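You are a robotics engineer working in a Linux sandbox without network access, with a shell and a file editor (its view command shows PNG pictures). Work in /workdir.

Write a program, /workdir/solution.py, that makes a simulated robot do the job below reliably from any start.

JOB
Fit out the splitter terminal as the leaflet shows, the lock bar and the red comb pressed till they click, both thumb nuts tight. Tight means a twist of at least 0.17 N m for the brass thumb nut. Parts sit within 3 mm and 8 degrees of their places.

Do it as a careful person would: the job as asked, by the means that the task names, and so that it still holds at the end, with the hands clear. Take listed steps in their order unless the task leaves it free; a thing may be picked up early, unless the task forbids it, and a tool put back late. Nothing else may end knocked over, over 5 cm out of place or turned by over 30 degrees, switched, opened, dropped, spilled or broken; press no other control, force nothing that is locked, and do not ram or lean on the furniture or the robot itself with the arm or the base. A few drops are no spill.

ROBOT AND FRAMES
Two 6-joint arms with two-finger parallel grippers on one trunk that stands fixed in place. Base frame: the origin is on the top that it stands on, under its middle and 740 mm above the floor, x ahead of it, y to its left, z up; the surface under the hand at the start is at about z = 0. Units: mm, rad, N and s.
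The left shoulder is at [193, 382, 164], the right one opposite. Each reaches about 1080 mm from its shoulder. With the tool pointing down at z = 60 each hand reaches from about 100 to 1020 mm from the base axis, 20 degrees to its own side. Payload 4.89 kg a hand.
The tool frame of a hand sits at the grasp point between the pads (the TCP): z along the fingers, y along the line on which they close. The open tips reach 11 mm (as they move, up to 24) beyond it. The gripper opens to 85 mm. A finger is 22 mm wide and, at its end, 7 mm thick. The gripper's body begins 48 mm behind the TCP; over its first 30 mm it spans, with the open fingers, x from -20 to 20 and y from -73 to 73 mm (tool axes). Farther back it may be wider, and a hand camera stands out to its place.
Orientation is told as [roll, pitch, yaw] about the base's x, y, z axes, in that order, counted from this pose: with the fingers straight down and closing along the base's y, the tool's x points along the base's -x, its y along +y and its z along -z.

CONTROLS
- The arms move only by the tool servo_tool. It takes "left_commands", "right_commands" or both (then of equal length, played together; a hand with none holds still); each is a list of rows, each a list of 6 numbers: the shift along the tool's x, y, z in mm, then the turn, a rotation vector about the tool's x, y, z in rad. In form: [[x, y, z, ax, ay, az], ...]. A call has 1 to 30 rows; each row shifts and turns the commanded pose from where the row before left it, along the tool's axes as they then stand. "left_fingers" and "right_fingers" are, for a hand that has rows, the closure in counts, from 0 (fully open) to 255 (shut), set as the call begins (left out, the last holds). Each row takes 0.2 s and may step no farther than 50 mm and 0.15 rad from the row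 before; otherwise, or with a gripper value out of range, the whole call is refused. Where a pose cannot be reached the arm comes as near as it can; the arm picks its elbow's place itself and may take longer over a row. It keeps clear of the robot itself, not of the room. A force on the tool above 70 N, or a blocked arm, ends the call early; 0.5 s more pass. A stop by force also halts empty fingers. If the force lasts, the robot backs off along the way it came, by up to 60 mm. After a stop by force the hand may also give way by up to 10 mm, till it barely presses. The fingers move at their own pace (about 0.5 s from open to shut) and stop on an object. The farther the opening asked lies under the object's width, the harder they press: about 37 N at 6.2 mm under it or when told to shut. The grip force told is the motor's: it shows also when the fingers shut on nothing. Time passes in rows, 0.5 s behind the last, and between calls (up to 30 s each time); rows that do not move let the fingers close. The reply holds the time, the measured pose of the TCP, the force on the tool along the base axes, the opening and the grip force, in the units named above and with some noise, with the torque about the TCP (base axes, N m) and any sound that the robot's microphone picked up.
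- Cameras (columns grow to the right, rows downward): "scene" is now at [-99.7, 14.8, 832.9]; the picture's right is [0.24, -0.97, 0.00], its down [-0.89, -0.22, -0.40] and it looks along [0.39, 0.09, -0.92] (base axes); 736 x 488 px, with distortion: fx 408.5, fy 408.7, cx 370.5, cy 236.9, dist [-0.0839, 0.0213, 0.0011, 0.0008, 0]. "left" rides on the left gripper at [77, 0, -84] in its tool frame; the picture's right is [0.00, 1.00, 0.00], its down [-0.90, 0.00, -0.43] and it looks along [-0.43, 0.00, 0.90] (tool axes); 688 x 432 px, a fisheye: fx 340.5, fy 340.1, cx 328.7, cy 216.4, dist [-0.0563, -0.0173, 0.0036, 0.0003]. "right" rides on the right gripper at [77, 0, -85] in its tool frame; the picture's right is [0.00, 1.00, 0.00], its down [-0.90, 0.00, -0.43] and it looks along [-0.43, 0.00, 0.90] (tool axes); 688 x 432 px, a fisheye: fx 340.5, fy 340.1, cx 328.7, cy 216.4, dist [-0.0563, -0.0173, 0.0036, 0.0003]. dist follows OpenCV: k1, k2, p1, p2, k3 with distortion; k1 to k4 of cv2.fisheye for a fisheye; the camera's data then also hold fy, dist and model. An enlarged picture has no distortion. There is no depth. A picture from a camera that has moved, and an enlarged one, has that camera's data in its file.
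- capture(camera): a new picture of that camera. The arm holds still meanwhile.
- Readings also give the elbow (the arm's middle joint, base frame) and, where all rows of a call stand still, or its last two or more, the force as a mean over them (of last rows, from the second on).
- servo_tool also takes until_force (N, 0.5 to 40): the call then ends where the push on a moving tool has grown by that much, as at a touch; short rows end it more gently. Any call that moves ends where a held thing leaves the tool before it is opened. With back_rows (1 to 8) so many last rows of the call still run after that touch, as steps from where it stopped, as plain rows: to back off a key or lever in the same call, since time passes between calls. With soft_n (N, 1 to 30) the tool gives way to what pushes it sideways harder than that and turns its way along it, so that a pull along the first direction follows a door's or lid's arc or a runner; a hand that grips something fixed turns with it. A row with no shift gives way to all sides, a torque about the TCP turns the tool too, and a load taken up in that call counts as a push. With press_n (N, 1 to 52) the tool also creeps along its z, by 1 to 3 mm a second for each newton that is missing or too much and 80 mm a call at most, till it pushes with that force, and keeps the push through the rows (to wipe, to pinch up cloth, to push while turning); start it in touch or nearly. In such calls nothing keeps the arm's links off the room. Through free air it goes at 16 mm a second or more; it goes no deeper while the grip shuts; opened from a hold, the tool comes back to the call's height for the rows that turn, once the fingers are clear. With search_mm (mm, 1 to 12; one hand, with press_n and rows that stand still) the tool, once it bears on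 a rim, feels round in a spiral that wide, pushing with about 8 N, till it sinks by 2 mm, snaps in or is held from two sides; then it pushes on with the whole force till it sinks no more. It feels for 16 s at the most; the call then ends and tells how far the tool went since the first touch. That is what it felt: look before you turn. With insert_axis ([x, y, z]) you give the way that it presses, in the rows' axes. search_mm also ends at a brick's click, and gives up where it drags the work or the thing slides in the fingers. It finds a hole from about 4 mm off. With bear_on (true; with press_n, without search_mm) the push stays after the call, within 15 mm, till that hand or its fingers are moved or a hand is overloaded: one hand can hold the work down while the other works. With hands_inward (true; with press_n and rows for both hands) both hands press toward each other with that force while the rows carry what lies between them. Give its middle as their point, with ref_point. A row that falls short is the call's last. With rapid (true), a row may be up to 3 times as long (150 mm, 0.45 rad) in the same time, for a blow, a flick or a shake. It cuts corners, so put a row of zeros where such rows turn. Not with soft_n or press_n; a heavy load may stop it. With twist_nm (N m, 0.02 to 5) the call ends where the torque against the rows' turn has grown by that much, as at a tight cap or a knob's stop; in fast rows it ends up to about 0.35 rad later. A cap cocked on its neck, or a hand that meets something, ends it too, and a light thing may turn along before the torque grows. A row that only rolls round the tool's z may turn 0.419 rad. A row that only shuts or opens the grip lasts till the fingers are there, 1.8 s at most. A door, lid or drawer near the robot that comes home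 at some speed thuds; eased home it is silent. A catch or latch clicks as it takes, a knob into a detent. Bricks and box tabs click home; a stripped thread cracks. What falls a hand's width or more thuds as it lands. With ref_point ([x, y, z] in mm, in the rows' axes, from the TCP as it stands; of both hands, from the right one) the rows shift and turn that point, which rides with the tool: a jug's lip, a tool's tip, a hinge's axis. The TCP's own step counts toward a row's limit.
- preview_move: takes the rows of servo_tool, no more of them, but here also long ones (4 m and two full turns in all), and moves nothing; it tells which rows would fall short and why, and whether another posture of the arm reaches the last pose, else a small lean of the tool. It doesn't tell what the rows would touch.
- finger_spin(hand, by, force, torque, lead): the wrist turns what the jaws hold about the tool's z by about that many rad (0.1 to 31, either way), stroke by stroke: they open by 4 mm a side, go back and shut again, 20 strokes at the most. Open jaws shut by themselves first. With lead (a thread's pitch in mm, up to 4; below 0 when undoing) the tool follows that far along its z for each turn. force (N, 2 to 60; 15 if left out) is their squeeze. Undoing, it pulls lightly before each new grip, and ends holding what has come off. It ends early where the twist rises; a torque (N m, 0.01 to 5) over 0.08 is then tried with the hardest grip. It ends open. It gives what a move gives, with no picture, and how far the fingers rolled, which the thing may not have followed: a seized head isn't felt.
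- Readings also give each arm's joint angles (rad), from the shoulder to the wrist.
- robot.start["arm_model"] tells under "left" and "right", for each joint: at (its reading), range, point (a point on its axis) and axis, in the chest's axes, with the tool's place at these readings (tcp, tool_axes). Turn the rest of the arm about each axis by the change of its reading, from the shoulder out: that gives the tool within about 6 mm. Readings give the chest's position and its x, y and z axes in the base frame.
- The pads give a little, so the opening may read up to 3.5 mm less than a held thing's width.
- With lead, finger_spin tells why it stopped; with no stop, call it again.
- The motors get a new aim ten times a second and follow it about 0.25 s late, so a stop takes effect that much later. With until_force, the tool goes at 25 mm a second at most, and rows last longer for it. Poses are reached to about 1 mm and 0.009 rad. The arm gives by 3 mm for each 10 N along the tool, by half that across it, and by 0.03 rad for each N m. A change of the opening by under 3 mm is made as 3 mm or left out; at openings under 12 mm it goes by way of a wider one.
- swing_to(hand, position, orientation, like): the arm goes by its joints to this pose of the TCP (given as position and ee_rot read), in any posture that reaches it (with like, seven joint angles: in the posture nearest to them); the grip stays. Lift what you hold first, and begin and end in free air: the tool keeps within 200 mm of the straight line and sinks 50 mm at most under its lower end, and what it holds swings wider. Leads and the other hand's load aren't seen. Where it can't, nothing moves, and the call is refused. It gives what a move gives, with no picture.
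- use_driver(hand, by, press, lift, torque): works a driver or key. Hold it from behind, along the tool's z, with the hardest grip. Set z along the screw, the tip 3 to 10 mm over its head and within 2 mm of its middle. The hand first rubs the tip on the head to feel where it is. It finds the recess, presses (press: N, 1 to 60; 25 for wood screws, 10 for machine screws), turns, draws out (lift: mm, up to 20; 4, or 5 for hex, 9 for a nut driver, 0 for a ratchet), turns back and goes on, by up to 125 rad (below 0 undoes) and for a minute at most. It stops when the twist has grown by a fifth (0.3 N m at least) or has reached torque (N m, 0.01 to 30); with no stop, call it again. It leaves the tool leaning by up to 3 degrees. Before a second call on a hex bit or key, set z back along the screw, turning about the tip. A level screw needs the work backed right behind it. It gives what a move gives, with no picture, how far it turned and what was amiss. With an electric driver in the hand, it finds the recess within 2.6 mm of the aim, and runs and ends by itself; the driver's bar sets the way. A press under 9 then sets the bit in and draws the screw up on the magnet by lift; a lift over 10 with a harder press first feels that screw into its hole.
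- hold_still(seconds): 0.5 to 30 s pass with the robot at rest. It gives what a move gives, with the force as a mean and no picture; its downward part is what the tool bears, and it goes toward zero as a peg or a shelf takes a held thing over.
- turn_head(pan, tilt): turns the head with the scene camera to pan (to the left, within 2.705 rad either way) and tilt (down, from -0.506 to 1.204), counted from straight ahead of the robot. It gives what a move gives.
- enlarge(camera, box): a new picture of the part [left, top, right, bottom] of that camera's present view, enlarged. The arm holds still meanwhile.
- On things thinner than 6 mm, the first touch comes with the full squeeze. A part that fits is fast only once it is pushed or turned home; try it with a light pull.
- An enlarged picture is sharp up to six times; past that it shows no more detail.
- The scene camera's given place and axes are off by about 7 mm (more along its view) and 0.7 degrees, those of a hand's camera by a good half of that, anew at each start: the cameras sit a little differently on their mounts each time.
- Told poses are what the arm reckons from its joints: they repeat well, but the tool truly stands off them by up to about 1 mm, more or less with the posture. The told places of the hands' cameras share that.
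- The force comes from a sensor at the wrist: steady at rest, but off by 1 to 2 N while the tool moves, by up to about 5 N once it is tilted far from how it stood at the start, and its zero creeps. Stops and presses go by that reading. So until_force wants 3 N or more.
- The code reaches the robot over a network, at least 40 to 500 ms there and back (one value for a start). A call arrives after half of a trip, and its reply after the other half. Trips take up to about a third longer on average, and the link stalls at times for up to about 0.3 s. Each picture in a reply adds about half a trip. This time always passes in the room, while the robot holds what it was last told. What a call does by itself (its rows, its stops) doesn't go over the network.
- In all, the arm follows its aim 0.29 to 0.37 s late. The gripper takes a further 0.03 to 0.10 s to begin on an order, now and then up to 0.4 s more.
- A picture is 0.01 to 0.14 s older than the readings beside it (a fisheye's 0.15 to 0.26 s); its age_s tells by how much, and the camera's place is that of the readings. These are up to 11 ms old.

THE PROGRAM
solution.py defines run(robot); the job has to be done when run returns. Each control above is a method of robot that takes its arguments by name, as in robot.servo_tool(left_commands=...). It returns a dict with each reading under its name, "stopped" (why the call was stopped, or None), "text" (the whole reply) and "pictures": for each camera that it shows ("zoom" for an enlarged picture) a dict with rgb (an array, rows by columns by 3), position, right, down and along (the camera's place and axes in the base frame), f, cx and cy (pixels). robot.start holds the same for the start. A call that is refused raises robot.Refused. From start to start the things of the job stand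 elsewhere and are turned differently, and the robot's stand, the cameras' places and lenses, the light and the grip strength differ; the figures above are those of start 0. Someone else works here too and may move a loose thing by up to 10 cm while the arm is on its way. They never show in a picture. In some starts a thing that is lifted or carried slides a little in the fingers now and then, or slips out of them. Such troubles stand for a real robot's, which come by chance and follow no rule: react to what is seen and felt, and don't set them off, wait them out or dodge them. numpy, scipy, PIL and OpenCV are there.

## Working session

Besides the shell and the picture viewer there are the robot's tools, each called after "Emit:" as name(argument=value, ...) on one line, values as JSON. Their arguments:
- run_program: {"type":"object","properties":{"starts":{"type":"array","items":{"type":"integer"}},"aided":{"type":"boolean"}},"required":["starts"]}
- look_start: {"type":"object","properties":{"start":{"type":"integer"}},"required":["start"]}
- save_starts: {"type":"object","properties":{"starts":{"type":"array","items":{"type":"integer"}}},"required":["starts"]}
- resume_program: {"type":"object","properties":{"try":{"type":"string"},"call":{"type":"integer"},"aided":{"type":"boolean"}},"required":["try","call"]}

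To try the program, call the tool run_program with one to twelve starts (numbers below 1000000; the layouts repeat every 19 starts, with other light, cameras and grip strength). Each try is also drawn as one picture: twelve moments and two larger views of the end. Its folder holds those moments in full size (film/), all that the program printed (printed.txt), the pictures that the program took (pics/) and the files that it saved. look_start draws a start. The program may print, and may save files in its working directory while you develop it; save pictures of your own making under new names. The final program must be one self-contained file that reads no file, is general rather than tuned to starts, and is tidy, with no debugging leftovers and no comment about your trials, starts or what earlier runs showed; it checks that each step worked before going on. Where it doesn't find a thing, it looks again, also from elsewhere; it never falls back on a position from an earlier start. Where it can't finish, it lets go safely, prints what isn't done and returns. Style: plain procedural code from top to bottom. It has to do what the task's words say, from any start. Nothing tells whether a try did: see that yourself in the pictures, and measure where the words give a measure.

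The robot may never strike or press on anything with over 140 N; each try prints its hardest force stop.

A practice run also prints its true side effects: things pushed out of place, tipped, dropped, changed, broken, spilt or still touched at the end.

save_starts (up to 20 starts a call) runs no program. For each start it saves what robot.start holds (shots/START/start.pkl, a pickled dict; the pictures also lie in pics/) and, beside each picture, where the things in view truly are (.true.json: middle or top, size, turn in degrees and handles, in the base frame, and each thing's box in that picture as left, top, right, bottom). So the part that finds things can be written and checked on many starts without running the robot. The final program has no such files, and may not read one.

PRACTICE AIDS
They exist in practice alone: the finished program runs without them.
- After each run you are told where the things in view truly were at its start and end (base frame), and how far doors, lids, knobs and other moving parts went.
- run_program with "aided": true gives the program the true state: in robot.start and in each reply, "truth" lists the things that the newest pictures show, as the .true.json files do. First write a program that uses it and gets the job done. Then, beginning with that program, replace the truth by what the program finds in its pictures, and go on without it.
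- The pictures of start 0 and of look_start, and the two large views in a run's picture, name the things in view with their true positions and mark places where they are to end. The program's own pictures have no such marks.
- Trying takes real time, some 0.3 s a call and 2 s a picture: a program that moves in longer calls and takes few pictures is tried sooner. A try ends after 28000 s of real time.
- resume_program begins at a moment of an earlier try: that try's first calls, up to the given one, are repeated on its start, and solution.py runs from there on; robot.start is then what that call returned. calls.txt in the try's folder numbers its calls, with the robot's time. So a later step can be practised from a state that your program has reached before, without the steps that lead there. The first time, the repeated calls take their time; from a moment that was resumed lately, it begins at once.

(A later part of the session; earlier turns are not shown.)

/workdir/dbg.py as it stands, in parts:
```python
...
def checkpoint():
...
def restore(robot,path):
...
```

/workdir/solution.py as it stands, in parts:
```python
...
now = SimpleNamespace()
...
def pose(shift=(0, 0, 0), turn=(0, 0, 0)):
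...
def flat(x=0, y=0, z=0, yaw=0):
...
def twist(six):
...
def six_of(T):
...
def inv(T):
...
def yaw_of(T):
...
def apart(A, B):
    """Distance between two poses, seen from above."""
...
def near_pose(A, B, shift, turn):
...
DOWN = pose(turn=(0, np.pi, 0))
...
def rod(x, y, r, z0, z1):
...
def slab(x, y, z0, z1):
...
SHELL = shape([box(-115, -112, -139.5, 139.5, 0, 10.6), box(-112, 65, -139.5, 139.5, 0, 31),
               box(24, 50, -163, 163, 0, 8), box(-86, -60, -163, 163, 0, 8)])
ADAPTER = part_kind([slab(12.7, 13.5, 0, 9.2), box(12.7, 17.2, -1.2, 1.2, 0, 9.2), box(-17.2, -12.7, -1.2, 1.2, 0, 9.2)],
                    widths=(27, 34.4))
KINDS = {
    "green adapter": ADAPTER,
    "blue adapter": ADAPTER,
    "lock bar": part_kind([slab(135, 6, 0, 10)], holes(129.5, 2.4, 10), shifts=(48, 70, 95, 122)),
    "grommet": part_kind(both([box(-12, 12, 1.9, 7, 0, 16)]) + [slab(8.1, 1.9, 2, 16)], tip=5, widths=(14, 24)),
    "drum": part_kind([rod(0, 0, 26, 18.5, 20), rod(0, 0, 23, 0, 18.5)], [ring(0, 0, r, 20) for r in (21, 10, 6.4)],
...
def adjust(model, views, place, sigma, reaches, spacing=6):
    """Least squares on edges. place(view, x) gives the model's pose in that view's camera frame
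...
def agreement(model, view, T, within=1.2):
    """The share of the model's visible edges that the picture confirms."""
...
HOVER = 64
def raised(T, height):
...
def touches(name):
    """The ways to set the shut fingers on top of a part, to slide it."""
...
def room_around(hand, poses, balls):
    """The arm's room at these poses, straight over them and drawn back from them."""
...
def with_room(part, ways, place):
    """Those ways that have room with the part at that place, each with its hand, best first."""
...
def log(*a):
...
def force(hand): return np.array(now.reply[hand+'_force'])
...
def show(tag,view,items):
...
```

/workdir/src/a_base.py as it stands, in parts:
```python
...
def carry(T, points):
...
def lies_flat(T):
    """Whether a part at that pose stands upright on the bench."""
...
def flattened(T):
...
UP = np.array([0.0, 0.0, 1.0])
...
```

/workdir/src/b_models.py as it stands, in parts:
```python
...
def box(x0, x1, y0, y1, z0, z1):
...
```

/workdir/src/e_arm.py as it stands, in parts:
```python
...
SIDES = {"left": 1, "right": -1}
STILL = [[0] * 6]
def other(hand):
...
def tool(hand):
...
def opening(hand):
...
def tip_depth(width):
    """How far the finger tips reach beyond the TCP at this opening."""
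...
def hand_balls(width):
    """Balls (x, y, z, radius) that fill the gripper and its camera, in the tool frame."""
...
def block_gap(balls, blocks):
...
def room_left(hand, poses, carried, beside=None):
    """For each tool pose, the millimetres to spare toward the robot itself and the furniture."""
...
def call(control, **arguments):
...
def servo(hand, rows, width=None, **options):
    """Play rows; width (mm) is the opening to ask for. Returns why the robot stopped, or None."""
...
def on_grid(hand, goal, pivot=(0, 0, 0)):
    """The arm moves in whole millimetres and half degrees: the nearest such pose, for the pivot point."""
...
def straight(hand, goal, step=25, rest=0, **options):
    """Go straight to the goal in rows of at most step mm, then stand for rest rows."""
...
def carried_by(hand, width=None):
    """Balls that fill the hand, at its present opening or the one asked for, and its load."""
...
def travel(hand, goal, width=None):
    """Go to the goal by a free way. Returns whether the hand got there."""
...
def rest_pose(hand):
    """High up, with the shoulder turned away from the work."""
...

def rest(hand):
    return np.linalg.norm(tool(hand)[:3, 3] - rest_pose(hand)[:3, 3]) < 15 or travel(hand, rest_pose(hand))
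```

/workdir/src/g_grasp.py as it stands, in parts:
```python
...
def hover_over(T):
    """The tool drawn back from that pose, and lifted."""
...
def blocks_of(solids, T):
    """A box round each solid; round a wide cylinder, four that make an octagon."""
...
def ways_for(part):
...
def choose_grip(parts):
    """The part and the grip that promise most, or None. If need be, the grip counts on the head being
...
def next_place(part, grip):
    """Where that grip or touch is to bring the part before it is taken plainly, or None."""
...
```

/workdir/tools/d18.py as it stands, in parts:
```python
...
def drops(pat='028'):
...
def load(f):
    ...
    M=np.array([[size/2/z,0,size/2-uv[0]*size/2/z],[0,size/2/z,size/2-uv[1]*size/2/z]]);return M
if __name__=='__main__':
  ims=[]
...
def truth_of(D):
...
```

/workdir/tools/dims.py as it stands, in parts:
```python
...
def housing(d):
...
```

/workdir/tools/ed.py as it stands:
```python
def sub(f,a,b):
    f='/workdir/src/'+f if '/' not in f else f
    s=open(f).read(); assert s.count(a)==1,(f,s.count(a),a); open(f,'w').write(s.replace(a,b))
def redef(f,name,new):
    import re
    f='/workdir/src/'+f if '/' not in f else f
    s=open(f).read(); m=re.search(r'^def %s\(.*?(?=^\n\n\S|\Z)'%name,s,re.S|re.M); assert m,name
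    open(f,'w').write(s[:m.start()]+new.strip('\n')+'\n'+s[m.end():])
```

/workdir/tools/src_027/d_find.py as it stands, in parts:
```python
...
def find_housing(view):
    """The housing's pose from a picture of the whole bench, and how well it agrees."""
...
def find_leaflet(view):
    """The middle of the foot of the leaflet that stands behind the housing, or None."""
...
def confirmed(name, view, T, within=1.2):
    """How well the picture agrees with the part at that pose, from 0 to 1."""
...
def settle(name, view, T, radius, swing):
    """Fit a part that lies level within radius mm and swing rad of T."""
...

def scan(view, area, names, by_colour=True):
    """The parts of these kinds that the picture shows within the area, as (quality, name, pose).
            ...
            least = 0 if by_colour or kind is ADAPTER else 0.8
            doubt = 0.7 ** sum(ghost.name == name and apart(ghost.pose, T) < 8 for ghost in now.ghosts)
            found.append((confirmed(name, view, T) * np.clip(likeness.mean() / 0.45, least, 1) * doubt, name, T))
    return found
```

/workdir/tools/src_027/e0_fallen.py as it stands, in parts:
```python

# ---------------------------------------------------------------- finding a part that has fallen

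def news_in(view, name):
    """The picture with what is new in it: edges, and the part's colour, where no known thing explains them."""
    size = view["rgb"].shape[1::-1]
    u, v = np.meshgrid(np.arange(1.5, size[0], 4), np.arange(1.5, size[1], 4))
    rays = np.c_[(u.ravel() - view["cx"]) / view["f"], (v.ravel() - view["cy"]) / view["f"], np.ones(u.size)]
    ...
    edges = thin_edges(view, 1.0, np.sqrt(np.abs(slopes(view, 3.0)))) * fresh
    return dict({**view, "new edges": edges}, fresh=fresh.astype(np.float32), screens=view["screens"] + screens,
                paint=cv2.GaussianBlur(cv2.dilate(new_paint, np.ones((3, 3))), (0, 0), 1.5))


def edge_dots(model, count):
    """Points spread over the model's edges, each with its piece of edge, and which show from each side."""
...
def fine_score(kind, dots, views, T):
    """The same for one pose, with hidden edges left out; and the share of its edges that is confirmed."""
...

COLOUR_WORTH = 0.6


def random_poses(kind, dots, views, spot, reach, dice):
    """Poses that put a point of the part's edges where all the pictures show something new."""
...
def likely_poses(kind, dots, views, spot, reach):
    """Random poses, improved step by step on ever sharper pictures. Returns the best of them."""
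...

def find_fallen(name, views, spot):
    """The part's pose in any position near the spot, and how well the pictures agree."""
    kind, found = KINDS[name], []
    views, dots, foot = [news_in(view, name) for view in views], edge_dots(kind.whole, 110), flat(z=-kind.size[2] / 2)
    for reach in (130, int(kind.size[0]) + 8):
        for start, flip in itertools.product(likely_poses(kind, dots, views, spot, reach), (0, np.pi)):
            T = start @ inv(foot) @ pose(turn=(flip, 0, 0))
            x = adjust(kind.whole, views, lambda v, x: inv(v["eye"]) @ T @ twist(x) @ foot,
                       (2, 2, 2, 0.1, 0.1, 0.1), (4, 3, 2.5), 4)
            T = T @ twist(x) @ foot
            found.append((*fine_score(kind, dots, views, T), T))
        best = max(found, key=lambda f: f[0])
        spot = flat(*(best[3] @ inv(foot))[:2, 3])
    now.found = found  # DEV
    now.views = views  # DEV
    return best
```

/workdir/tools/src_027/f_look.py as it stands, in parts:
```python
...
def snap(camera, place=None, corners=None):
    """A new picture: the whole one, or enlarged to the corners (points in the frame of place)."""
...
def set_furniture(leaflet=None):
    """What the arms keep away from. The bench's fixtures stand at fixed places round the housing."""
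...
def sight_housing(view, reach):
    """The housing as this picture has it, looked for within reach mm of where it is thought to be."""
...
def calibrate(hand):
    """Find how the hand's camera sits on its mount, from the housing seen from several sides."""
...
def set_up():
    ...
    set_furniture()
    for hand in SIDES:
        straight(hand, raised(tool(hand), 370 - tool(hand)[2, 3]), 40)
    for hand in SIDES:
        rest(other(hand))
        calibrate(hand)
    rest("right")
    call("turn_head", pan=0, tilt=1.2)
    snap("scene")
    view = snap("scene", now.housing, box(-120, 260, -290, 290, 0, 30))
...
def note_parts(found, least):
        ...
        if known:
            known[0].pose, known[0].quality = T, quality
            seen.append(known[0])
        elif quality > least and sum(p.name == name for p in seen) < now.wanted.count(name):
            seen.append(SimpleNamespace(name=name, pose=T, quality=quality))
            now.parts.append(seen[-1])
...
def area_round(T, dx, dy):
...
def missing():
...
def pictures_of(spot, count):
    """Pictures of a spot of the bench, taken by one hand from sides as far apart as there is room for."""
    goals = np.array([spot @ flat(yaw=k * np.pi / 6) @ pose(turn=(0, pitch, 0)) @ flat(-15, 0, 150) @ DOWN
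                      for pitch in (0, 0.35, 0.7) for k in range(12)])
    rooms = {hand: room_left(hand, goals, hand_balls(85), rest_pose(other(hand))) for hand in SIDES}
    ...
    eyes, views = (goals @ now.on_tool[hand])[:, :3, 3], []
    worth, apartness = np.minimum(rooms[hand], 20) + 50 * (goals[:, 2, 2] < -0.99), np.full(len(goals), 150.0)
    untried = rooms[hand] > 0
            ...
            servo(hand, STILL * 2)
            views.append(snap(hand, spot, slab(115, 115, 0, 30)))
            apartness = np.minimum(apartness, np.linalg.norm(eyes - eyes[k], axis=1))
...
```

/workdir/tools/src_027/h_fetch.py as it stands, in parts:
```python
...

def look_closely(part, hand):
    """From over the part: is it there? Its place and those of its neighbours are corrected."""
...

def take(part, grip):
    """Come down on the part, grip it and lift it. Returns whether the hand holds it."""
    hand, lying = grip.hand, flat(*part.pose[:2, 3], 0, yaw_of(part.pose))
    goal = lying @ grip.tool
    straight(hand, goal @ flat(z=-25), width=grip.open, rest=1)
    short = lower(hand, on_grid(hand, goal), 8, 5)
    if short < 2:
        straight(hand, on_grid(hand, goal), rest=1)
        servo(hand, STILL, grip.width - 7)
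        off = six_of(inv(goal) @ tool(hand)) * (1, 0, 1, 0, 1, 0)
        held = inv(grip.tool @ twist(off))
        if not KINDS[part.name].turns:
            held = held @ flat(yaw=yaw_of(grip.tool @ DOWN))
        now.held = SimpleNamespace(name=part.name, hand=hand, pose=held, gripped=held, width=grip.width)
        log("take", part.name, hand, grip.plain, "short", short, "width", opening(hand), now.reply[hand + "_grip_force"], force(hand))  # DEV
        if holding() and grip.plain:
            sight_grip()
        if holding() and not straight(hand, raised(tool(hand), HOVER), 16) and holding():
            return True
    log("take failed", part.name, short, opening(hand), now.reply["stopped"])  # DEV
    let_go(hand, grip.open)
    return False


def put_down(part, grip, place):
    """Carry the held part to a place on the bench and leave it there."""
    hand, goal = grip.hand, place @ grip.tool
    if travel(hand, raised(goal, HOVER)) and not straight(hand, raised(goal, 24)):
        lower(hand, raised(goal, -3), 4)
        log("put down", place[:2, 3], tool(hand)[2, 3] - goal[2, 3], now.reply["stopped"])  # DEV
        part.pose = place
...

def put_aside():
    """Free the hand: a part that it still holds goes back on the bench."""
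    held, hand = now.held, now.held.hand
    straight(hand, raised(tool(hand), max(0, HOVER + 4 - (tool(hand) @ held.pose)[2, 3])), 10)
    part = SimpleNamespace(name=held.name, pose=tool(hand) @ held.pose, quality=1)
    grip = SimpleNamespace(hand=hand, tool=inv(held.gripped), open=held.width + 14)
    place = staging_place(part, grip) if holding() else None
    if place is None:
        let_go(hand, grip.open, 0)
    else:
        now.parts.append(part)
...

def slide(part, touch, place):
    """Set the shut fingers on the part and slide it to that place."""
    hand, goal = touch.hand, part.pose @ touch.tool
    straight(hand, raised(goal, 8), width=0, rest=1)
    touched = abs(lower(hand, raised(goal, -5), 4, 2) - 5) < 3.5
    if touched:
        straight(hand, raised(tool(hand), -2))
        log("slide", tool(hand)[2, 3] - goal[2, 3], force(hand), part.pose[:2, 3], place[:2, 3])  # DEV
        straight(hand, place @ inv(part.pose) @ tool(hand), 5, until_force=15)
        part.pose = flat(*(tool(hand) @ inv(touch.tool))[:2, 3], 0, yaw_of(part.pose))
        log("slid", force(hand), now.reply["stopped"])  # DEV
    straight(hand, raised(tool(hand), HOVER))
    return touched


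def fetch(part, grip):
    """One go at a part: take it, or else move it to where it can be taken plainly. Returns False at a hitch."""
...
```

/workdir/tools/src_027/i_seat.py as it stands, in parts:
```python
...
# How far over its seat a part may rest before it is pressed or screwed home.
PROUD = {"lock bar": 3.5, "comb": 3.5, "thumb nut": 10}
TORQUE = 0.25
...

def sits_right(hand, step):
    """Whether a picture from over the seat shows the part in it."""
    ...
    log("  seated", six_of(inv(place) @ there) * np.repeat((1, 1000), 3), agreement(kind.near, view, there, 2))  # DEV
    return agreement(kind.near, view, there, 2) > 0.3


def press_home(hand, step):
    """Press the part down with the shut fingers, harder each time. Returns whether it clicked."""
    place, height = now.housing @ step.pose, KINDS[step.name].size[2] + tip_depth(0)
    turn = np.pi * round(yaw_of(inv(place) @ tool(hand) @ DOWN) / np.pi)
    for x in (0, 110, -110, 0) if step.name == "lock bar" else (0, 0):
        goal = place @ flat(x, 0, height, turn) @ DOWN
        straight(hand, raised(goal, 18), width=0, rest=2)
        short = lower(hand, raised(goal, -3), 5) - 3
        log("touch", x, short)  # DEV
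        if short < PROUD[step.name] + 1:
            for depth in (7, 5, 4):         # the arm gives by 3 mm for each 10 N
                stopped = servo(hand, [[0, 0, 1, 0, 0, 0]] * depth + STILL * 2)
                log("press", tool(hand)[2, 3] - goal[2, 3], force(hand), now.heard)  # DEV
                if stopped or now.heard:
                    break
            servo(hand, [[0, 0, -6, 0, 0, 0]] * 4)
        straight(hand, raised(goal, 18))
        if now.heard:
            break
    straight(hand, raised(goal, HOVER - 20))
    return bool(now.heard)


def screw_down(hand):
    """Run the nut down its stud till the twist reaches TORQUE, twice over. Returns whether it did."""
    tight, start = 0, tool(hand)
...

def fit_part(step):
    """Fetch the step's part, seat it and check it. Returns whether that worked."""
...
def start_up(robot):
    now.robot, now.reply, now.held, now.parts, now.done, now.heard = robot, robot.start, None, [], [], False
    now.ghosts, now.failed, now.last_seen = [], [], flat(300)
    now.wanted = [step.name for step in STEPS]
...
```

```bash
cd /workdir; cat > /tmp/e1.py <<'EOF'
import sys; sys.path.insert(0,'/workdir/tools')
from ed import *
import re
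# ---- finder
sub('e0_fallen.py','''COLOUR_WORTH = 0.6


def random_poses''','''def random_poses''')
sub('e0_fallen.py','''finding a part that has fallen

''','''finding a part that has fallen

COLOUR_WORTH = 0.6


''')
redef('e0_fallen.py','find_fallen','''
def find_fallen(name, views, spot):
    """How well the pictures show the part in any position near the spot, and its pose."""
    kind, found = KINDS[name], []
    views, dots, foot = [news_in(view, name) for view in views], edge_dots(kind.whole, 110), flat(z=-kind.size[2] / 2)
    for reach in (130, int(kind.size[0]) + 8):
        for start, flip in itertools.product(likely_poses(kind, dots, views, spot, reach), (0, np.pi)):
            T = start @ inv(foot) @ pose(turn=(flip, 0, 0))
            x = adjust(kind.whole, views, lambda v, x: inv(v["eye"]) @ T @ twist(x) @ foot,
                       (2, 2, 2, 0.1, 0.1, 0.1), (4, 3, 2.5), 4)
            T = T @ twist(x) @ foot
            score, quality, colour = fine_score(kind, dots, views, T)
            doubt = doubt_of(name, T) * (colour > 0.2 or kind is not ADAPTER)
            found.append((score + 0.02 * T[2, 2] + doubt - 1, quality * doubt, T))
        _, quality, best = max(found, key=lambda f: f[0])
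        spot = flattened(best @ inv(foot))
    now.found = found  # DEV
    now.views = views  # DEV
    if not kind.turns:
        best = best @ flat(yaw=np.arctan2(best[2, 1], best[2, 0]))      # its y axis level
    return quality, best
''')
sub('d_find.py','''def scan(view''','''def doubt_of(name, T):
    """What a find there is still worth, after those that have proved false."""
    return 0.75 ** sum(ghost.name == name and apart(ghost.pose, T) < 8 for ghost in now.ghosts)


def scan(view''')
sub('d_find.py','''            doubt = 0.7 ** sum(ghost.name == name and apart(ghost.pose, T) < 8 for ghost in now.ghosts)
            found.append((confirmed(name, view, T) * np.clip(likeness.mean() / 0.45, least, 1) * doubt, name, T))''',
'''            quality = confirmed(name, view, T) * np.clip(likeness.mean() / 0.45, least, 1)
            found.append((quality * doubt_of(name, T), name, T))''')
# ---- looking
sub('e_arm.py','''def rest(hand):
    return np.linalg.norm(tool(hand)[:3, 3] - rest_pose(hand)[:3, 3]) < 15 or travel(hand, rest_pose(hand))''',
'''def rest(hand):
    return np.linalg.norm(tool(hand)[:3, 3] - rest_pose(hand)[:3, 3]) < 15 or travel(hand, rest_pose(hand))


def turn_head(pan):
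    """Turn the head, once both arms are out of its way. Returns whether it stands so."""
    if pan != now.pan and rest("left") and rest("right"):
        call("turn_head", pan=pan, tilt=1.2)
        now.pan = pan
    return pan == now.pan''')
sub('f_look.py','''    rest("right")
    call("turn_head", pan=0, tilt=1.2)
''','''    turn_head(0)
''')
sub('f_look.py','known[0].pose, known[0].quality = T, quality','known[0].pose, known[0].quality = flattened(T), quality')
sub('f_look.py','seen.append(SimpleNamespace(name=name, pose=T, quality=quality))','seen.append(SimpleNamespace(name=name, pose=flattened(T), quality=quality))')
sub('f_look.py','''    for hand in SIDES:
        rest(hand)
    centres''','''    for hand in SIDES:
        rest(hand)
    turn_head(0)
    centres''')
sub('f_look.py','''pose(turn=(0, pitch, 0)) @ flat(-15, 0, 150) @ DOWN
                      for pitch in (0, 0.35, 0.7) for k in range(12)])''','''pose(turn=(0, pitch, 0)) @ flat(25, 0, 180) @ DOWN
                      for pitch in (-0.25, 0.15, 0.55) for k in range(12)])''')
sub('f_look.py','''50 * (goals[:, 2, 2] < -0.99)''','''50 * (goals[:, 2, 2] < -0.95)''')
sub('f_look.py','''snap(hand, spot, slab(115, 115, 0, 30))''','''snap(hand, spot, rod(0, 0, 115, 0, 30))''')
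redef('f_look.py','hunt','''
def look_round(name, spot):
    """Look for a part near the spot, however it may lie, and list it as the one to take next."""
    for _ in range(2):
        views = pictures_of(spot, 3)
        if len(views) < 2:
            return
        note_parts(scan(views[0], area_round(spot, 140, 140), now.wanted), 1)
        quality, T = find_fallen(name, views, spot)
        log("fallen", name, len(views), quality, (inv(now.housing) @ T)[:3, 3], "tilt", np.arccos(np.clip(T[2, 2], -1, 1)), "off", apart(T, spot))  # DEV
        for k, view in enumerate(views):  # DEV
            show("fallen%d" % k, view, [(KINDS[name].whole, T)])  # DEV
        if quality < 0.45:
            return
        if apart(T, spot) < 60:
            break
        spot = flat(*T[:2, 3])
    now.fallen = SimpleNamespace(name=name, pose=flattened(T) if lies_flat(T) else T, quality=quality)
    now.parts = [p for p in now.parts if p.name != name or apart(p.pose, T) > 12] + [now.fallen]


def locate(name):
    """The parts of that kind to choose from. If none is known, the whole bench is gone over for one."""
    def known():
        return [now.fallen] if now.fallen else [p for p in now.parts if p.name == name]

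    if now.lost is not None:
        look_round(name, now.lost)
        now.lost = None
    if not known():
        survey()
    spots = [now.housing @ flat(x, y) for x in range(-390, 300, 135) for y in range(-480, 481, 160)]
    for spot in sorted(spots, key=lambda T: apart(T, now.last_seen.get(name, flat(60)))):
        if not known():
            look_round(name, spot)
    return known()
''')
# ---- fetching
redef('h_fetch.py','look_closely','''
def strike_off(part):
    now.parts = [p for p in now.parts if p is not part]
    now.fallen = None


def lose(name, place):
    """A part has been let go of, or has got away, about there: it has to be looked for."""
    now.lost = now.last_seen[name] = flat(*place[:2, 3])


def give_up_on(part):
    """The part is not what or where it seemed to be."""
    strike_off(part)
    now.ghosts.append(part)
    if part.name in missing():
        now.lost = flat(*part.pose[:2, 3])


def look_closely(part, hand):
    """From over the part: is it there? Its place and those of its neighbours are corrected."""
    reach = max(KINDS[part.name].size[0] + 20, 100)
    view, area = snap(hand, part.pose, slab(reach, 100, 0, 20)), area_round(part.pose, reach + 30, reach + 30)
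    T = settle(part.name, dict(view, screens=view["screens"] + [(SHELL, now.housing)]), part.pose, 8, 0.1)
    quality = confirmed(part.name, view, T)
    seen = note_parts(scan(view, area, now.wanted) + [(quality, part.name, T)] * int(quality > 0.55), 0.7)
    show("look", view, [(KINDS[p.name], p.pose) for p in seen])  # DEV
    log("look", part.name, quality, part.quality)  # DEV
    return any(p is part for p in seen)
''')
redef('h_fetch.py','take','''
def take(part, grip):
    """Come down on the part, grip it and lift it. Returns whether the hand holds it."""
    hand, goal, flat_part = grip.hand, part.pose @ grip.tool, lies_flat(part.pose)
    if not straight(hand, goal @ flat(z=-25), width=grip.open, rest=1, until_force=12):
        lower(hand, on_grid(hand, goal), 8, 5)
    short = np.linalg.norm((tool(hand) - goal)[:3, 3])
    if short < 2.5:
        straight(hand, on_grid(hand, goal), rest=1)
        asked = max(0, grip.width - (7 if flat_part else 13))
        servo(hand, STILL, asked)
        held = inv(grip.tool @ twist(six_of(inv(goal) @ tool(hand)) * (1, 0, 1, 0, 1, 0)))
        if grip.plain and not KINDS[part.name].turns:
            held = held @ flat(yaw=yaw_of(grip.tool @ DOWN))
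        width = grip.width if flat_part else max(opening(hand) + 1, asked + 7)
        now.held = SimpleNamespace(name=part.name, hand=hand, pose=held, gripped=held, width=width)
        log("take", part.name, hand, grip.plain, "short", short, "width", opening(hand), now.reply[hand + "_grip_force"], force(hand))  # DEV
        if not holding():
            now.ghosts.append(part)
        elif grip.plain:
            sight_grip()
        careful = {} if flat_part else {"until_force": 25}
        if holding() and not straight(hand, raised(tool(hand), HOVER), 16, **careful) and holding():
            return True
    log("take failed", part.name, short, opening(hand), now.reply["stopped"])  # DEV
    if holding():
        lower(hand, goal, 4)
    let_go(hand, grip.open)
    return False
''')
redef('h_fetch.py','put_down','''
def put_down(place):
    """Carry the held part to that pose on the bench and let go of it as it touches. Without a place or
    a way there, it is lowered where it is. Returns whether all went as planned."""
    held, hand = now.held, now.held.hand
    there = place is not None and travel(hand, raised(place @ inv(held.gripped), HOVER))
    if holding():
        goal = place @ inv(held.gripped) if there else raised(tool(hand), -(tool(hand) @ held.gripped)[2, 3])
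        short = lower(hand, raised(goal, -4), 4) - 4
        there = there and abs(short) < 2.5
        log("put down", (tool(hand) @ held.pose)[:2, 3], short, there, now.reply["stopped"])  # DEV
    there = there and holding()
    if not (there and lies_flat(place)):
        lose(held.name, tool(hand) @ held.pose)
    let_go(hand, held.width + 14, HOVER if holding() else 10)
    return there
''')
redef('h_fetch.py','put_aside','''
def put_aside():
    """Free the hand: a part that it still holds goes back on the bench. Either way it is looked for anew."""
    held, hand = now.held, now.held.hand
    straight(hand, raised(tool(hand), max(0, HOVER + 4 - (tool(hand) @ held.pose)[2, 3])), 10, until_force=25)
    part = SimpleNamespace(name=held.name, pose=tool(hand) @ held.pose)
    grip = SimpleNamespace(hand=hand, tool=inv(held.gripped), width=held.width, open=held.width + 14)
    put_down(next_place(part, grip) if holding() else None)
    lose(held.name, tool(hand) @ held.pose)
''')
redef('h_fetch.py','slide','''
def slide(part, touch, place):
    """Set the shut fingers on the part and slide it to that place. Returns whether they met it."""
    hand, goal = touch.hand, part.pose @ touch.tool
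    straight(hand, goal @ flat(z=-25), width=0, rest=1, until_force=12)
    straight(hand, raised(goal, 8), rest=1, until_force=12)
    touched = abs(lower(hand, raised(goal, -5), 4, 2) - 5) < 3.5
    if touched:
        straight(hand, raised(tool(hand), -2))
        log("slide", tool(hand)[2, 3] - goal[2, 3], force(hand), part.pose[:2, 3], place[:2, 3])  # DEV
        straight(hand, place @ inv(part.pose) @ tool(hand), 5, until_force=15)
        part.pose = flat(*(tool(hand) - goal)[:2, 3]) @ part.pose
        log("slid", force(hand), now.reply["stopped"])  # DEV
    straight(hand, raised(tool(hand), HOVER))
    return touched
''')
redef('h_fetch.py','fetch','''
def come_over(part, grip):
    """Bring the hand over the part and look at it from there. Returns the grip as corrected, or None."""
    hand, before = grip.hand, part.pose
    if not (rest(other(hand)) and travel(hand, hover_over(before @ grip.tool), grip.open)):
        log("no way", part.name, now.reply["stopped"])  # DEV
        return None
    servo(hand, STILL)
    if part is now.fallen:
        return grip
    if not look_closely(part, hand):
        log("not there", part.name, before[:2, 3])  # DEV
        give_up_on(part)
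        return None
    ways = [way for way in ways_for(part) if way.plain >= grip.plain and bool(way.width) == bool(grip.width)
            and near_pose(tool(hand), hover_over(part.pose @ way.tool), 12, 0.2)]
    return with_room(part, ways, part.pose, [hand])


def fetch(part, grip):
    """One go at a part: take it, or else move it to where it can be taken plainly. Returns False at a hitch."""
    before = part.pose
    if not grip.plain and next_place(part, grip) is None:
        log("no place", part.name)  # DEV
        return False
    grip = come_over(part, grip)
    if grip is None:
        log("moved", part.name, before[:2, 3], part.pose[:2, 3])  # DEV
        return apart(before, part.pose) > 3
    place = None if grip.plain else next_place(part, grip)
    if not grip.plain and place is None:
        return False
    strike_off(part)
    worked = take(part, grip) if grip.width else slide(part, grip, place)
    if not worked or not (grip.width or lies_flat(part.pose)):
        lose(part.name, part.pose)
    elif not grip.width:
        now.parts.append(part)
    elif not grip.plain and put_down(place) and lies_flat(place):
        now.parts.append(SimpleNamespace(name=part.name, pose=flattened(place), quality=1))
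    return worked
''')
redef('h_fetch.py','pick_up','''
def pick_up(parts):
    """One go at the handiest of these parts. Returns whether it is now in a hand, gripped plainly."""
    choice = choose_grip(parts)
    if choice is None:
        log("no grip", [p.pose[:3, 3] for p in parts])  # DEV
        for part in parts:
            give_up_on(part)
        return False
    goal = choice.part.pose @ choice.grip.tool
    if not choice.grip.plain or choice.pan or choice.slack: log("choice", choice.grip.hand, choice.grip.width, choice.grip.open, choice.cost, "lean", np.arccos(-goal[2, 2]), choice.pan, choice.slack)  # DEV
    now.slack = choice.slack
    if not (turn_head(choice.pan) and fetch(choice.part, choice.grip)):
        now.failed.append((choice.grip.hand, goal))
    return now.held is not None
''')
# ---- seating
sub('i_seat.py','PROUD = {"lock bar": 3.5, "comb": 3.5, "thumb nut": 10}','PROUD = {"lock bar": 2.1, "comb": 2.6, "thumb nut": 10}\nCLICKS = ("lock bar", "comb")')
sub('i_seat.py','''def sits_right(hand, step):''','''def in_seat(step, off):
    """Whether a part that is so far off its seat (a pose in the seat's frame) counts as sitting in it."""
    turn = abs(np.sin(yaw_of(off))) * KINDS[step.name].turns
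    return np.linalg.norm(off[:3, 3]) < 2.5 and off[2, 2] > np.cos(0.08) and turn < 0.08


def sits_right(hand, step):''')
sub('i_seat.py','return agreement(kind.near, view, there, 2) > 0.3','return agreement(kind.near, view, there, 2) > 0.5 and in_seat(step, inv(place) @ there)')
redef('i_seat.py','press_home','''
def press_home(hand, step):
    """Press the part down with the shut fingers, harder each time, till it clicks. A part that stands
    too high is not forced. Returns whether it clicked, or else lies low and bore the whole push."""
    place, height = now.housing @ step.pose, KINDS[step.name].size[2] + tip_depth(0)
    turn = np.pi * round(yaw_of(inv(place) @ tool(hand) @ DOWN) / np.pi)
    for x in (0, 110, -110, 0) if step.name == "lock bar" else (0, 0):
        goal = place @ flat(x, 0, height, turn) @ DOWN
        straight(hand, raised(goal, 18), width=0, rest=2, until_force=12)
        short = lower(hand, raised(goal, -3), 5) - 3
        log("touch", x, short)  # DEV
        low = -2.9 < short < PROUD[step.name]
        for depth in (7, 5, 4, 3) if low else ():       # the arm gives by 3 mm for each 10 N
            stopped = servo(hand, [[0, 0, 1, 0, 0, 0]] * depth + STILL * 2)
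            log("press", tool(hand)[2, 3] - goal[2, 3], force(hand), now.heard)  # DEV
            if stopped or now.heard:
                break
        servo(hand, [[0, 0, -6, 0, 0, 0]] * 4)
        straight(hand, raised(goal, 18))
        if now.heard or not low:
            break
    straight(hand, raised(goal, HOVER - 20))
    servo(hand, STILL, 2 * KINDS[step.name].size[1] + 14)
    return low
''')
redef('i_seat.py','fit_part','''
def put_in(step):
    """Seat the held part, make it fast and check it. Returns whether that worked."""
    hand, width = now.held.hand, now.held.width
    if lead_in(step) is None:
        log("LEAD-IN FAILED", now.reply["stopped"], opening(hand))  # DEV
        put_aside()
        return False
    fast = step.name != "thumb nut" or screw_down(hand)
    let_go(hand, width + (4 if step.name == "comb" else 8), HOVER + 10 - step.pose[2, 3])
    if step.name in CLICKS:
        fast = press_home(hand, step)
    if fast and (sits_right(hand, step) or step.name == "thumb nut"):
        return True
    log("NOT SEATED", fast)  # DEV
    lose(step.name, now.housing @ step.pose)
    return False


def finish_in_seat(step):
    """A part has been found in its seat: press it home if it needs that. Returns whether it is done."""
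    if step.name not in CLICKS:
        return step.name != "thumb nut"
    for hand, turn in itertools.product(SIDES, (0, np.pi)):
        goal = now.housing @ step.pose @ flat(0, 0, KINDS[step.name].size[2] + tip_depth(0), turn) @ DOWN
        if (room_around(hand, goal[None], hand_balls(0)) > 0 and rest(other(hand))
                and travel(hand, raised(goal, HOVER - 20), 0)):
            return press_home(hand, step)
    return False


def fit_part(step):
    """Fetch the step's part and seat it, again and again if it gets away. Returns whether that worked."""
    now.heard, now.slack, trusting = False, 0, True
    for _ in range(30):
        parts = locate(step.name)
        if not parts:
            break
        if trusting and in_seat(step, inv(now.housing @ step.pose) @ parts[0].pose):
            trusting = finish_in_seat(step)
            log("in seat", trusting)  # DEV
            if trusting:
                strike_off(parts[0])
                return True
        elif pick_up(parts):
            now.heard, trusting = False, True
            if put_in(step):
                return True
    return False
''')
sub('i_seat.py','now.ghosts, now.failed, now.last_seen = [], [], flat(300)','''now.ghosts, now.failed, now.last_seen, now.lost, now.fallen = [], [], {}, None, None
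    now.pan, now.slack = robot.start["head pan, tilt"][0], 0''')
EOF
python /tmp/e1.py; cp tools/exp_whole.py exp.py; ./mk; python -m pyflakes solution.py 2>&1 | head; sed -n '/^def set_up/,/^def note_parts/p' src/f_look.py
```

```text
python3.13: No module named pyflakes
def set_up():
    """Find the housing and the leaflet, and how the three cameras sit on their mounts."""
    now.housing, quality = find_housing(now.wide["scene"])
    set_furniture()
    for hand in SIDES:
        straight(hand, raised(tool(hand), 370 - tool(hand)[2, 3]), 40)
    for hand in SIDES:
        rest(other(hand))
        calibrate(hand)
    turn_head(0)
    snap("scene")
    view = snap("scene", now.housing, box(-120, 260, -290, 290, 0, 30))
    seen = sight_housing(view, 30)
    now.mount["scene"] = inv(view["told"]) @ now.housing @ inv(seen) @ view["told"]
    set_furniture(find_leaflet(dict(view, eye=view["told"] @ now.mount["scene"])))


def note_parts(found, least):
```

```bash
cd /workdir; cat > /tmp/e1.py <<'EOF'
import sys; sys.path.insert(0,'/workdir/tools')
from ed import *
redef('f_look.py','set_up','''
def calibrate_head():
    """Find how the scene camera sits on its mount, from the housing; then find the leaflet with it."""
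    snap("scene")
    view = snap("scene", now.housing, box(-120, 260, -290, 290, 0, 30))
    seen = sight_housing(view, 30)
    if seen is not None:
        now.mount["scene"] = inv(view["told"]) @ now.housing @ inv(seen) @ view["eye"]
        set_furniture(find_leaflet(dict(view, eye=view["told"] @ now.mount["scene"])))
    return seen is not None


def set_up():
    """Find the housing, if need be from elsewhere, and calibrate the cameras. Returns whether that worked."""
    for hand in SIDES:
        straight(hand, raised(tool(hand), 370 - tool(hand)[2, 3]), 40)
    for pan in (None, 0, 0.3, -0.3):
        view = snap("scene") if pan is not None and turn_head(pan) else now.wide["scene"]
        now.housing, quality = find_housing(view)
        log("housing", quality)  # DEV
        if quality > 0.35:
            set_furniture()
            if all(rest(other(hand)) and calibrate(hand) for hand in SIDES) and turn_head(0) and calibrate_head():
                return True
    return False
''')
sub('i_seat.py','''        short = lower(hand, raised(goal, -3), 5) - 3
        log("touch", x, short)  # DEV
        low = -2.9 < short < PROUD[step.name]''','''        short = lower(hand, raised(goal, -5), 5) - 5
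        log("touch", x, short)  # DEV
        low = now.reply["stopped"] and short < PROUD[step.name]''')
sub('i_seat.py','    return low\n','    return bool(low)\n')
sub('i_seat.py','(sits_right(hand, step) or step.name == "thumb nut")','(step.name == "thumb nut" or sits_right(hand, step))')
sub('i_seat.py','''    now.pan, now.slack = robot.start["head pan, tilt"][0], 0''','''    now.pan, now.slack, now.furniture, now.low_ground = robot.start["head pan, tilt"][0], 0, [], []''')
EOF
python /tmp/e1.py; cd tools; cat > d25.py <<'EOF'
from d18 import *
from multiprocessing import Pool
cv2.setNumThreads(1)
def one(f):
    D=load(f);now.ghosts=[];now.pan=0;t=truth_of(D);name=D['name'];kind=KINDS[name]
    q,T=find_fallen(name,D['views'],D['spot']);c=carry(T,(0,0,kind.size[2]/2));tilt=np.degrees(np.arccos(np.clip(T[2,2],-1,1)))
    tag=f.split('start')[1][:-3].replace('/drop','.');g=max(x[0] for x in now.found)
    p=SimpleNamespace(name=name,pose=T,quality=q);pickle.dump(p,open(f.replace('drop','found'),'wb'));now.parts.append(p)
    q2,T2=find_fallen(name,D['views'],D['spot']);g2=max(x[0] for x in now.found)
    return '%s %s g%.2f q%.2f tilt %.0f z %.0f %s | absent g%.2f q%.2f d%.0f'%(tag,name[:7],g,q,tilt,c[2],('err %.1f true %s'%(np.linalg.norm(c-t['centre']),t.get('tilt'))) if t else '',g2,q2,apart(T,T2))
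if __name__=='__main__':
    for s in Pool(2).imap(one,drops('028'),1): print(s,flush=True)
EOF
OMP_NUM_THREADS=1 timeout 570 python d25.py > /tmp/d25.txt 2>&1; cat /tmp/d25.txt
```

```text
19.0 green a g2.51 q0.78 tilt 0 z 9 err 1.1 true 0 | absent g0.75 q0.64 d140
19.1 blue ad g2.01 q0.78 tilt 1 z 10 err 1.2 true 0 | absent g0.47 q0.33 d5
19.2 thumb n g2.10 q0.81 tilt 93 z 17  | absent g0.56 q0.43 d14
19.3 spacer g1.85 q0.61 tilt 1 z 7 err 1.9 true 0 | absent g0.71 q0.41 d78
19.6 spacer g2.26 q0.78 tilt 0 z 9 err 98.6 true 90 | absent g1.80 q0.65 d105
21.0 drum g0.79 q0.76 tilt 179 z 15 err 1.3 true 180 | absent g0.49 q0.68 d256
21.1 splitte g1.70 q0.76 tilt 6 z 35 err 0.6 true 5 | absent g0.85 q0.86 d153
21.2 spacer g1.14 q0.77 tilt 90 z 13 err 1.5 true 90 | absent g0.83 q0.48 d197
21.3 comb g4.46 q0.92 tilt 9 z 5  | absent g0.92 q0.81 d2
21.4 thumb n g2.49 q0.80 tilt 91 z 14  | absent g0.58 q0.32 d8
21.5 thumb n g2.75 q0.86 tilt 50 z 12  | absent g1.31 q0.69 d149
21.6 spacer g1.63 q0.77 tilt 89 z 11 err 1.3 true 90 | absent g1.09 q0.54 d155
23.0 cassett g1.96 q0.75 tilt 35 z 25 err 0.7 true 35 | absent g0.72 q0.28 d32
23.1 comb g2.29 q0.81 tilt 90 z 17  | absent g0.78 q0.56 d98
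23.2 cover g1.01 q0.83 tilt 142 z 26 err 42.2 true 42 | absent g0.96 q0.53 d39
23.3 thumb n g2.54 q0.74 tilt 179 z 9  | absent g0.61 q0.46 d8
23.4 thumb n g2.67 q0.74 tilt 176 z 8  | absent g1.87 q0.76 d184
24.0 blue ad g2.35 q0.75 tilt 13 z 13 err 0.5 true 13 | absent g0.56 q0.32 d6
24.1 lock ba g2.18 q0.82 tilt 3 z 30 err 0.4 true 3 | absent g0.41 q0.13 d7
24.2 splitte g1.69 q0.75 tilt 27 z 20 err 0.6 true 25 | absent g1.08 q0.46 d105
24.3 comb g4.40 q0.87 tilt 1 z 2  | absent g1.72 q0.88 d2
24.4 thumb n g2.69 q0.84 tilt 50 z 12  | absent g0.50 q0.30 d6
```

```bash
cd /workdir; cat > /tmp/e1.py <<'EOF'
import sys; sys.path.insert(0,'/workdir/tools')
from ed import *
sub('e0_fallen.py','''    for reach in (130, int''','''    taken = [b for model, T in views[0]["parts"] for b in blocks_of(model.solids, T)]
    for reach in (130, int''')
sub('e0_fallen.py','''            doubt = doubt_of(name, T) * (colour > 0.2 or kind is not ADAPTER)
            found.append((score + 0.02 * T[2, 2] + doubt - 1, quality * doubt, T))''','''            possible = block_gap(np.r_[(T @ inv(foot))[:3, 3], 0][None, None], taken)[0] > -2
            doubt = doubt_of(name, T) * possible * (colour > 0.2 or kind is not ADAPTER)
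            found.append((doubt * (score + 0.02 * T[2, 2]), doubt * min(quality, 0.75 * score), T))''')
sub('e0_fallen.py','''    return dict({**view, "new edges": edges}, fresh=fresh.astype(np.float32), screens=view["screens"] + screens,
''','''    return dict({**view, "new edges": edges}, fresh=fresh.astype(np.float32), screens=view["screens"] + screens, parts=things[1:],
''')
EOF
python /tmp/e1.py
cat > tools/exp_drop2.py <<'EOF'
RESUME=''
P_DROP=0.5
_lead_in=lead_in
def lead_in(step):
    dice=np.random.default_rng([int(now.reply['time_s']*10),len(now.done)])
    if getattr(step,'dropped',0) or dice.random()>P_DROP: step.dropped=1;return _lead_in(step)
    step.dropped=1;hand=now.held.hand;big=KINDS[step.name].size[0]>35
    if dice.random()<.25: P=now.housing@step.pose@flat(*dice.normal(0,1.5,2),step.entry+dice.uniform(4,25));tilt=(0,0);yaws=[0,np.pi]
    else: P=now.housing@flat(dice.uniform(-100,60),dice.uniform(-130,130),HOVER+4+dice.uniform(0,40));tilt=dice.normal(0,.03 if big else .15,2);yaws=dice.uniform(0,6.3,20)
    for yaw in yaws:
        goal=P@flat(yaw=yaw)@pose(turn=(*tilt,0))@inv(now.held.pose)
        if room_left(hand,goal,carried_by(hand),rest_pose(other(hand)))[0]>5: break
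    if travel(hand,raised(goal,max(0,HOVER+4-P[2,3]))) and not straight(hand,goal):
        log('FORCED DROP',step.name,(inv(now.housing)@P)[:3,3])
        servo(hand,STILL,now.held.width+6);straight(hand,raised(tool(hand),25));servo(hand,STILL,now.held.width-7)
    return None
def run(robot):
    if RESUME: restore(robot,RESUME)
    else:
        start_up(robot)
        if not set_up(): print('SET-UP FAILED');return
        survey()
        log([(p.name[:7],round(p.quality*100)) for p in now.parts]);checkpoint()
    for step in STEPS[len(now.done):]:
        if not fit_part(step): log('FAILED',step.name);print('FAILED',len(now.done),step.name);break
        now.done.append(step);now.wanted.remove(step.name);checkpoint()
    else: print('DONE')
EOF
cp tools/exp_drop2.py exp.py; ./mk
```

```text
(no output)
```

Emit:
run_program(starts=[34,35])

```text
start 34: the program ran to its end; ended at 3006 s after 992 calls; force stops 0; side effects: none; picture: runs/029_start34/film.png
truly, at the start (base frame, mm): black splitter block middle [150.0, 162.0, 7.0], turned 117.0 degrees; green duplex adapter middle [254.0, 270.0, 5.0], turned 89.0 degrees; green duplex adapter middle [154.0, 56.0, 5.0], turned -151.0 degrees; green duplex adapter middle [488.0, 305.0, 5.0], turned 162.0 degrees; green duplex adapter middle [278.0, 168.0, 5.0], turned -73.0 degrees; blue duplex adapter middle [354.0, 136.0, 5.0], turned -4.0 degrees; blue duplex adapter middle [370.0, 190.0, 5.0], turned 119.0 degrees; routing drum middle [484.0, 197.0, 10.0], turned -170.0 degrees; cable grommet middle [296.0, 357.0, 8.0], turned -41.0 degrees; tray spacer middle [139.0, -93.0, 9.0], turned 48.0 degrees; routing drum middle [389.0, 368.0, 10.0], turned -127.0 degrees; cable grommet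 middle [404.0, 115.0, 8.0], turned 2.0 degrees; tray spacer middle [417.0, -490.0, 9.0], turned -75.0 degrees; cream splice cassette middle [229.0, -360.0, 6.0], turned 75.0 degrees; clear cassette cover middle [356.0, -344.0, 8.0], turned -88.0 degrees; orange lock bar middle [454.0, -35.0, 5.0], turned -90.0 degrees
truly, at the end (base frame, mm): black splitter block middle [150.0, 162.0, 7.0], turned 117.0 degrees; green duplex adapter middle [252.0, -91.0, 19.0], turned -90.0 degrees; green duplex adapter middle [252.0, -7.0, 19.0], turned -90.0 degrees; green duplex adapter middle [252.0, -49.0, 19.0], turned 90.0 degrees; green duplex adapter middle [252.0, 35.0, 19.0], turned -89.0 degrees; blue duplex adapter middle [252.0, -133.0, 19.0], turned -90.0 degrees; blue duplex adapter middle [252.0, -175.0, 19.0], turned -90.0 degrees; routing drum middle [484.0, 197.0, 10.0], turned -170.0 degrees; cable grommet middle [296.0, 357.0, 8.0], turned -41.0 degrees; tray spacer middle [138.0, -93.0, 9.0], turned 48.0 degrees; routing drum middle [389.0, 368.0, 10.0], turned -127.0 degrees; cable grommet middle [404.0, 115.0, 8.0], turned 2.0 degrees; tray spacer middle [417.0, -490.0, 9.0], turned -75.0 degrees; cream splice cassette middle [229.0, -360.0, 6.0], turned 75.0 degrees; clear cassette cover middle [356.0, -344.0, 8.0], turned -88.0 degrees; orange lock bar middle [439.0, -71.0, 6.0], turned -84.0 degrees
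FAILED 6 lock bar

start 35: the program ran to its end; ended at 2074 s after 681 calls; force stops 0; side effects: none; picture: runs/029_start35/film.png
truly, at the start (base frame, mm): black splitter block middle [346.0, 282.0, 7.0], turned -128.0 degrees; green duplex adapter middle [237.0, 80.0, 5.0], turned 76.0 degrees; green duplex adapter middle [424.0, 173.0, 5.0], turned -122.0 degrees; green duplex adapter middle [451.0, 7.0, 5.0], turned 32.0 degrees; green duplex adapter middle [279.0, 395.0, 5.0], turned -71.0 degrees; blue duplex adapter middle [97.0, -44.0, 5.0], turned -155.0 degrees; blue duplex adapter middle [652.0, 190.0, 5.0], turned -69.0 degrees; routing drum middle [348.0, 169.0, 10.0], turned -42.0 degrees; tray spacer middle [568.0, -440.0, 9.0], turned -12.0 degrees; routing drum middle [115.0, 142.0, 10.0], turned -140.0 degrees; cable grommet middle [362.0, 390.0, 8.0], turned 31.0 degrees; tray spacer middle [239.0, -564.0, 9.0], turned 31.0 degrees; cream splice cassette middle [214.0, -368.0, 6.0], turned -105.0 degrees; clear cassette cover middle [322.0, -385.0, 8.0], turned -97.0 degrees; orange lock bar middle [433.0, -195.0, 5.0], turned -96.0 degrees; brass thumb nut middle [395.0, -389.0, 9.0], turned 92.0 degrees
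truly, at the end (base frame, mm): black splitter block middle [346.0, 282.0, 7.0], turned -128.0 degrees; green duplex adapter middle [252.0, -15.0, 19.0], turned 89.0 degrees; green duplex adapter middle [252.0, -57.0, 19.0], turned -90.0 degrees; green duplex adapter middle [157.0, -94.0, 14.0], turned -174.0 degrees; green duplex adapter middle [279.0, 395.0, 5.0], turned -71.0 degrees; blue duplex adapter middle [156.0, -101.0, 5.0], turned -151.0 degrees; blue duplex adapter middle [652.0, 190.0, 5.0], turned -69.0 degrees; routing drum middle [348.0, 169.0, 10.0], turned -42.0 degrees; cable grommet middle [75.0, 24.0, 8.0], turned 125.0 degrees; tray spacer middle [568.0, -440.0, 9.0], turned -12.0 degrees; routing drum middle [115.0, 142.0, 10.0], turned -140.0 degrees; cable grommet middle [362.0, 390.0, 8.0], turned 31.0 degrees; tray spacer middle [239.0, -564.0, 9.0], turned 31.0 degrees; cream splice cassette middle [214.0, -368.0, 6.0], turned -105.0 degrees; clear cassette cover middle [322.0, -385.0, 8.0], turned -97.0 degrees; orange lock bar middle [433.0, -195.0, 5.0], turned -96.0 degrees
FAILED 2 green adapter
```

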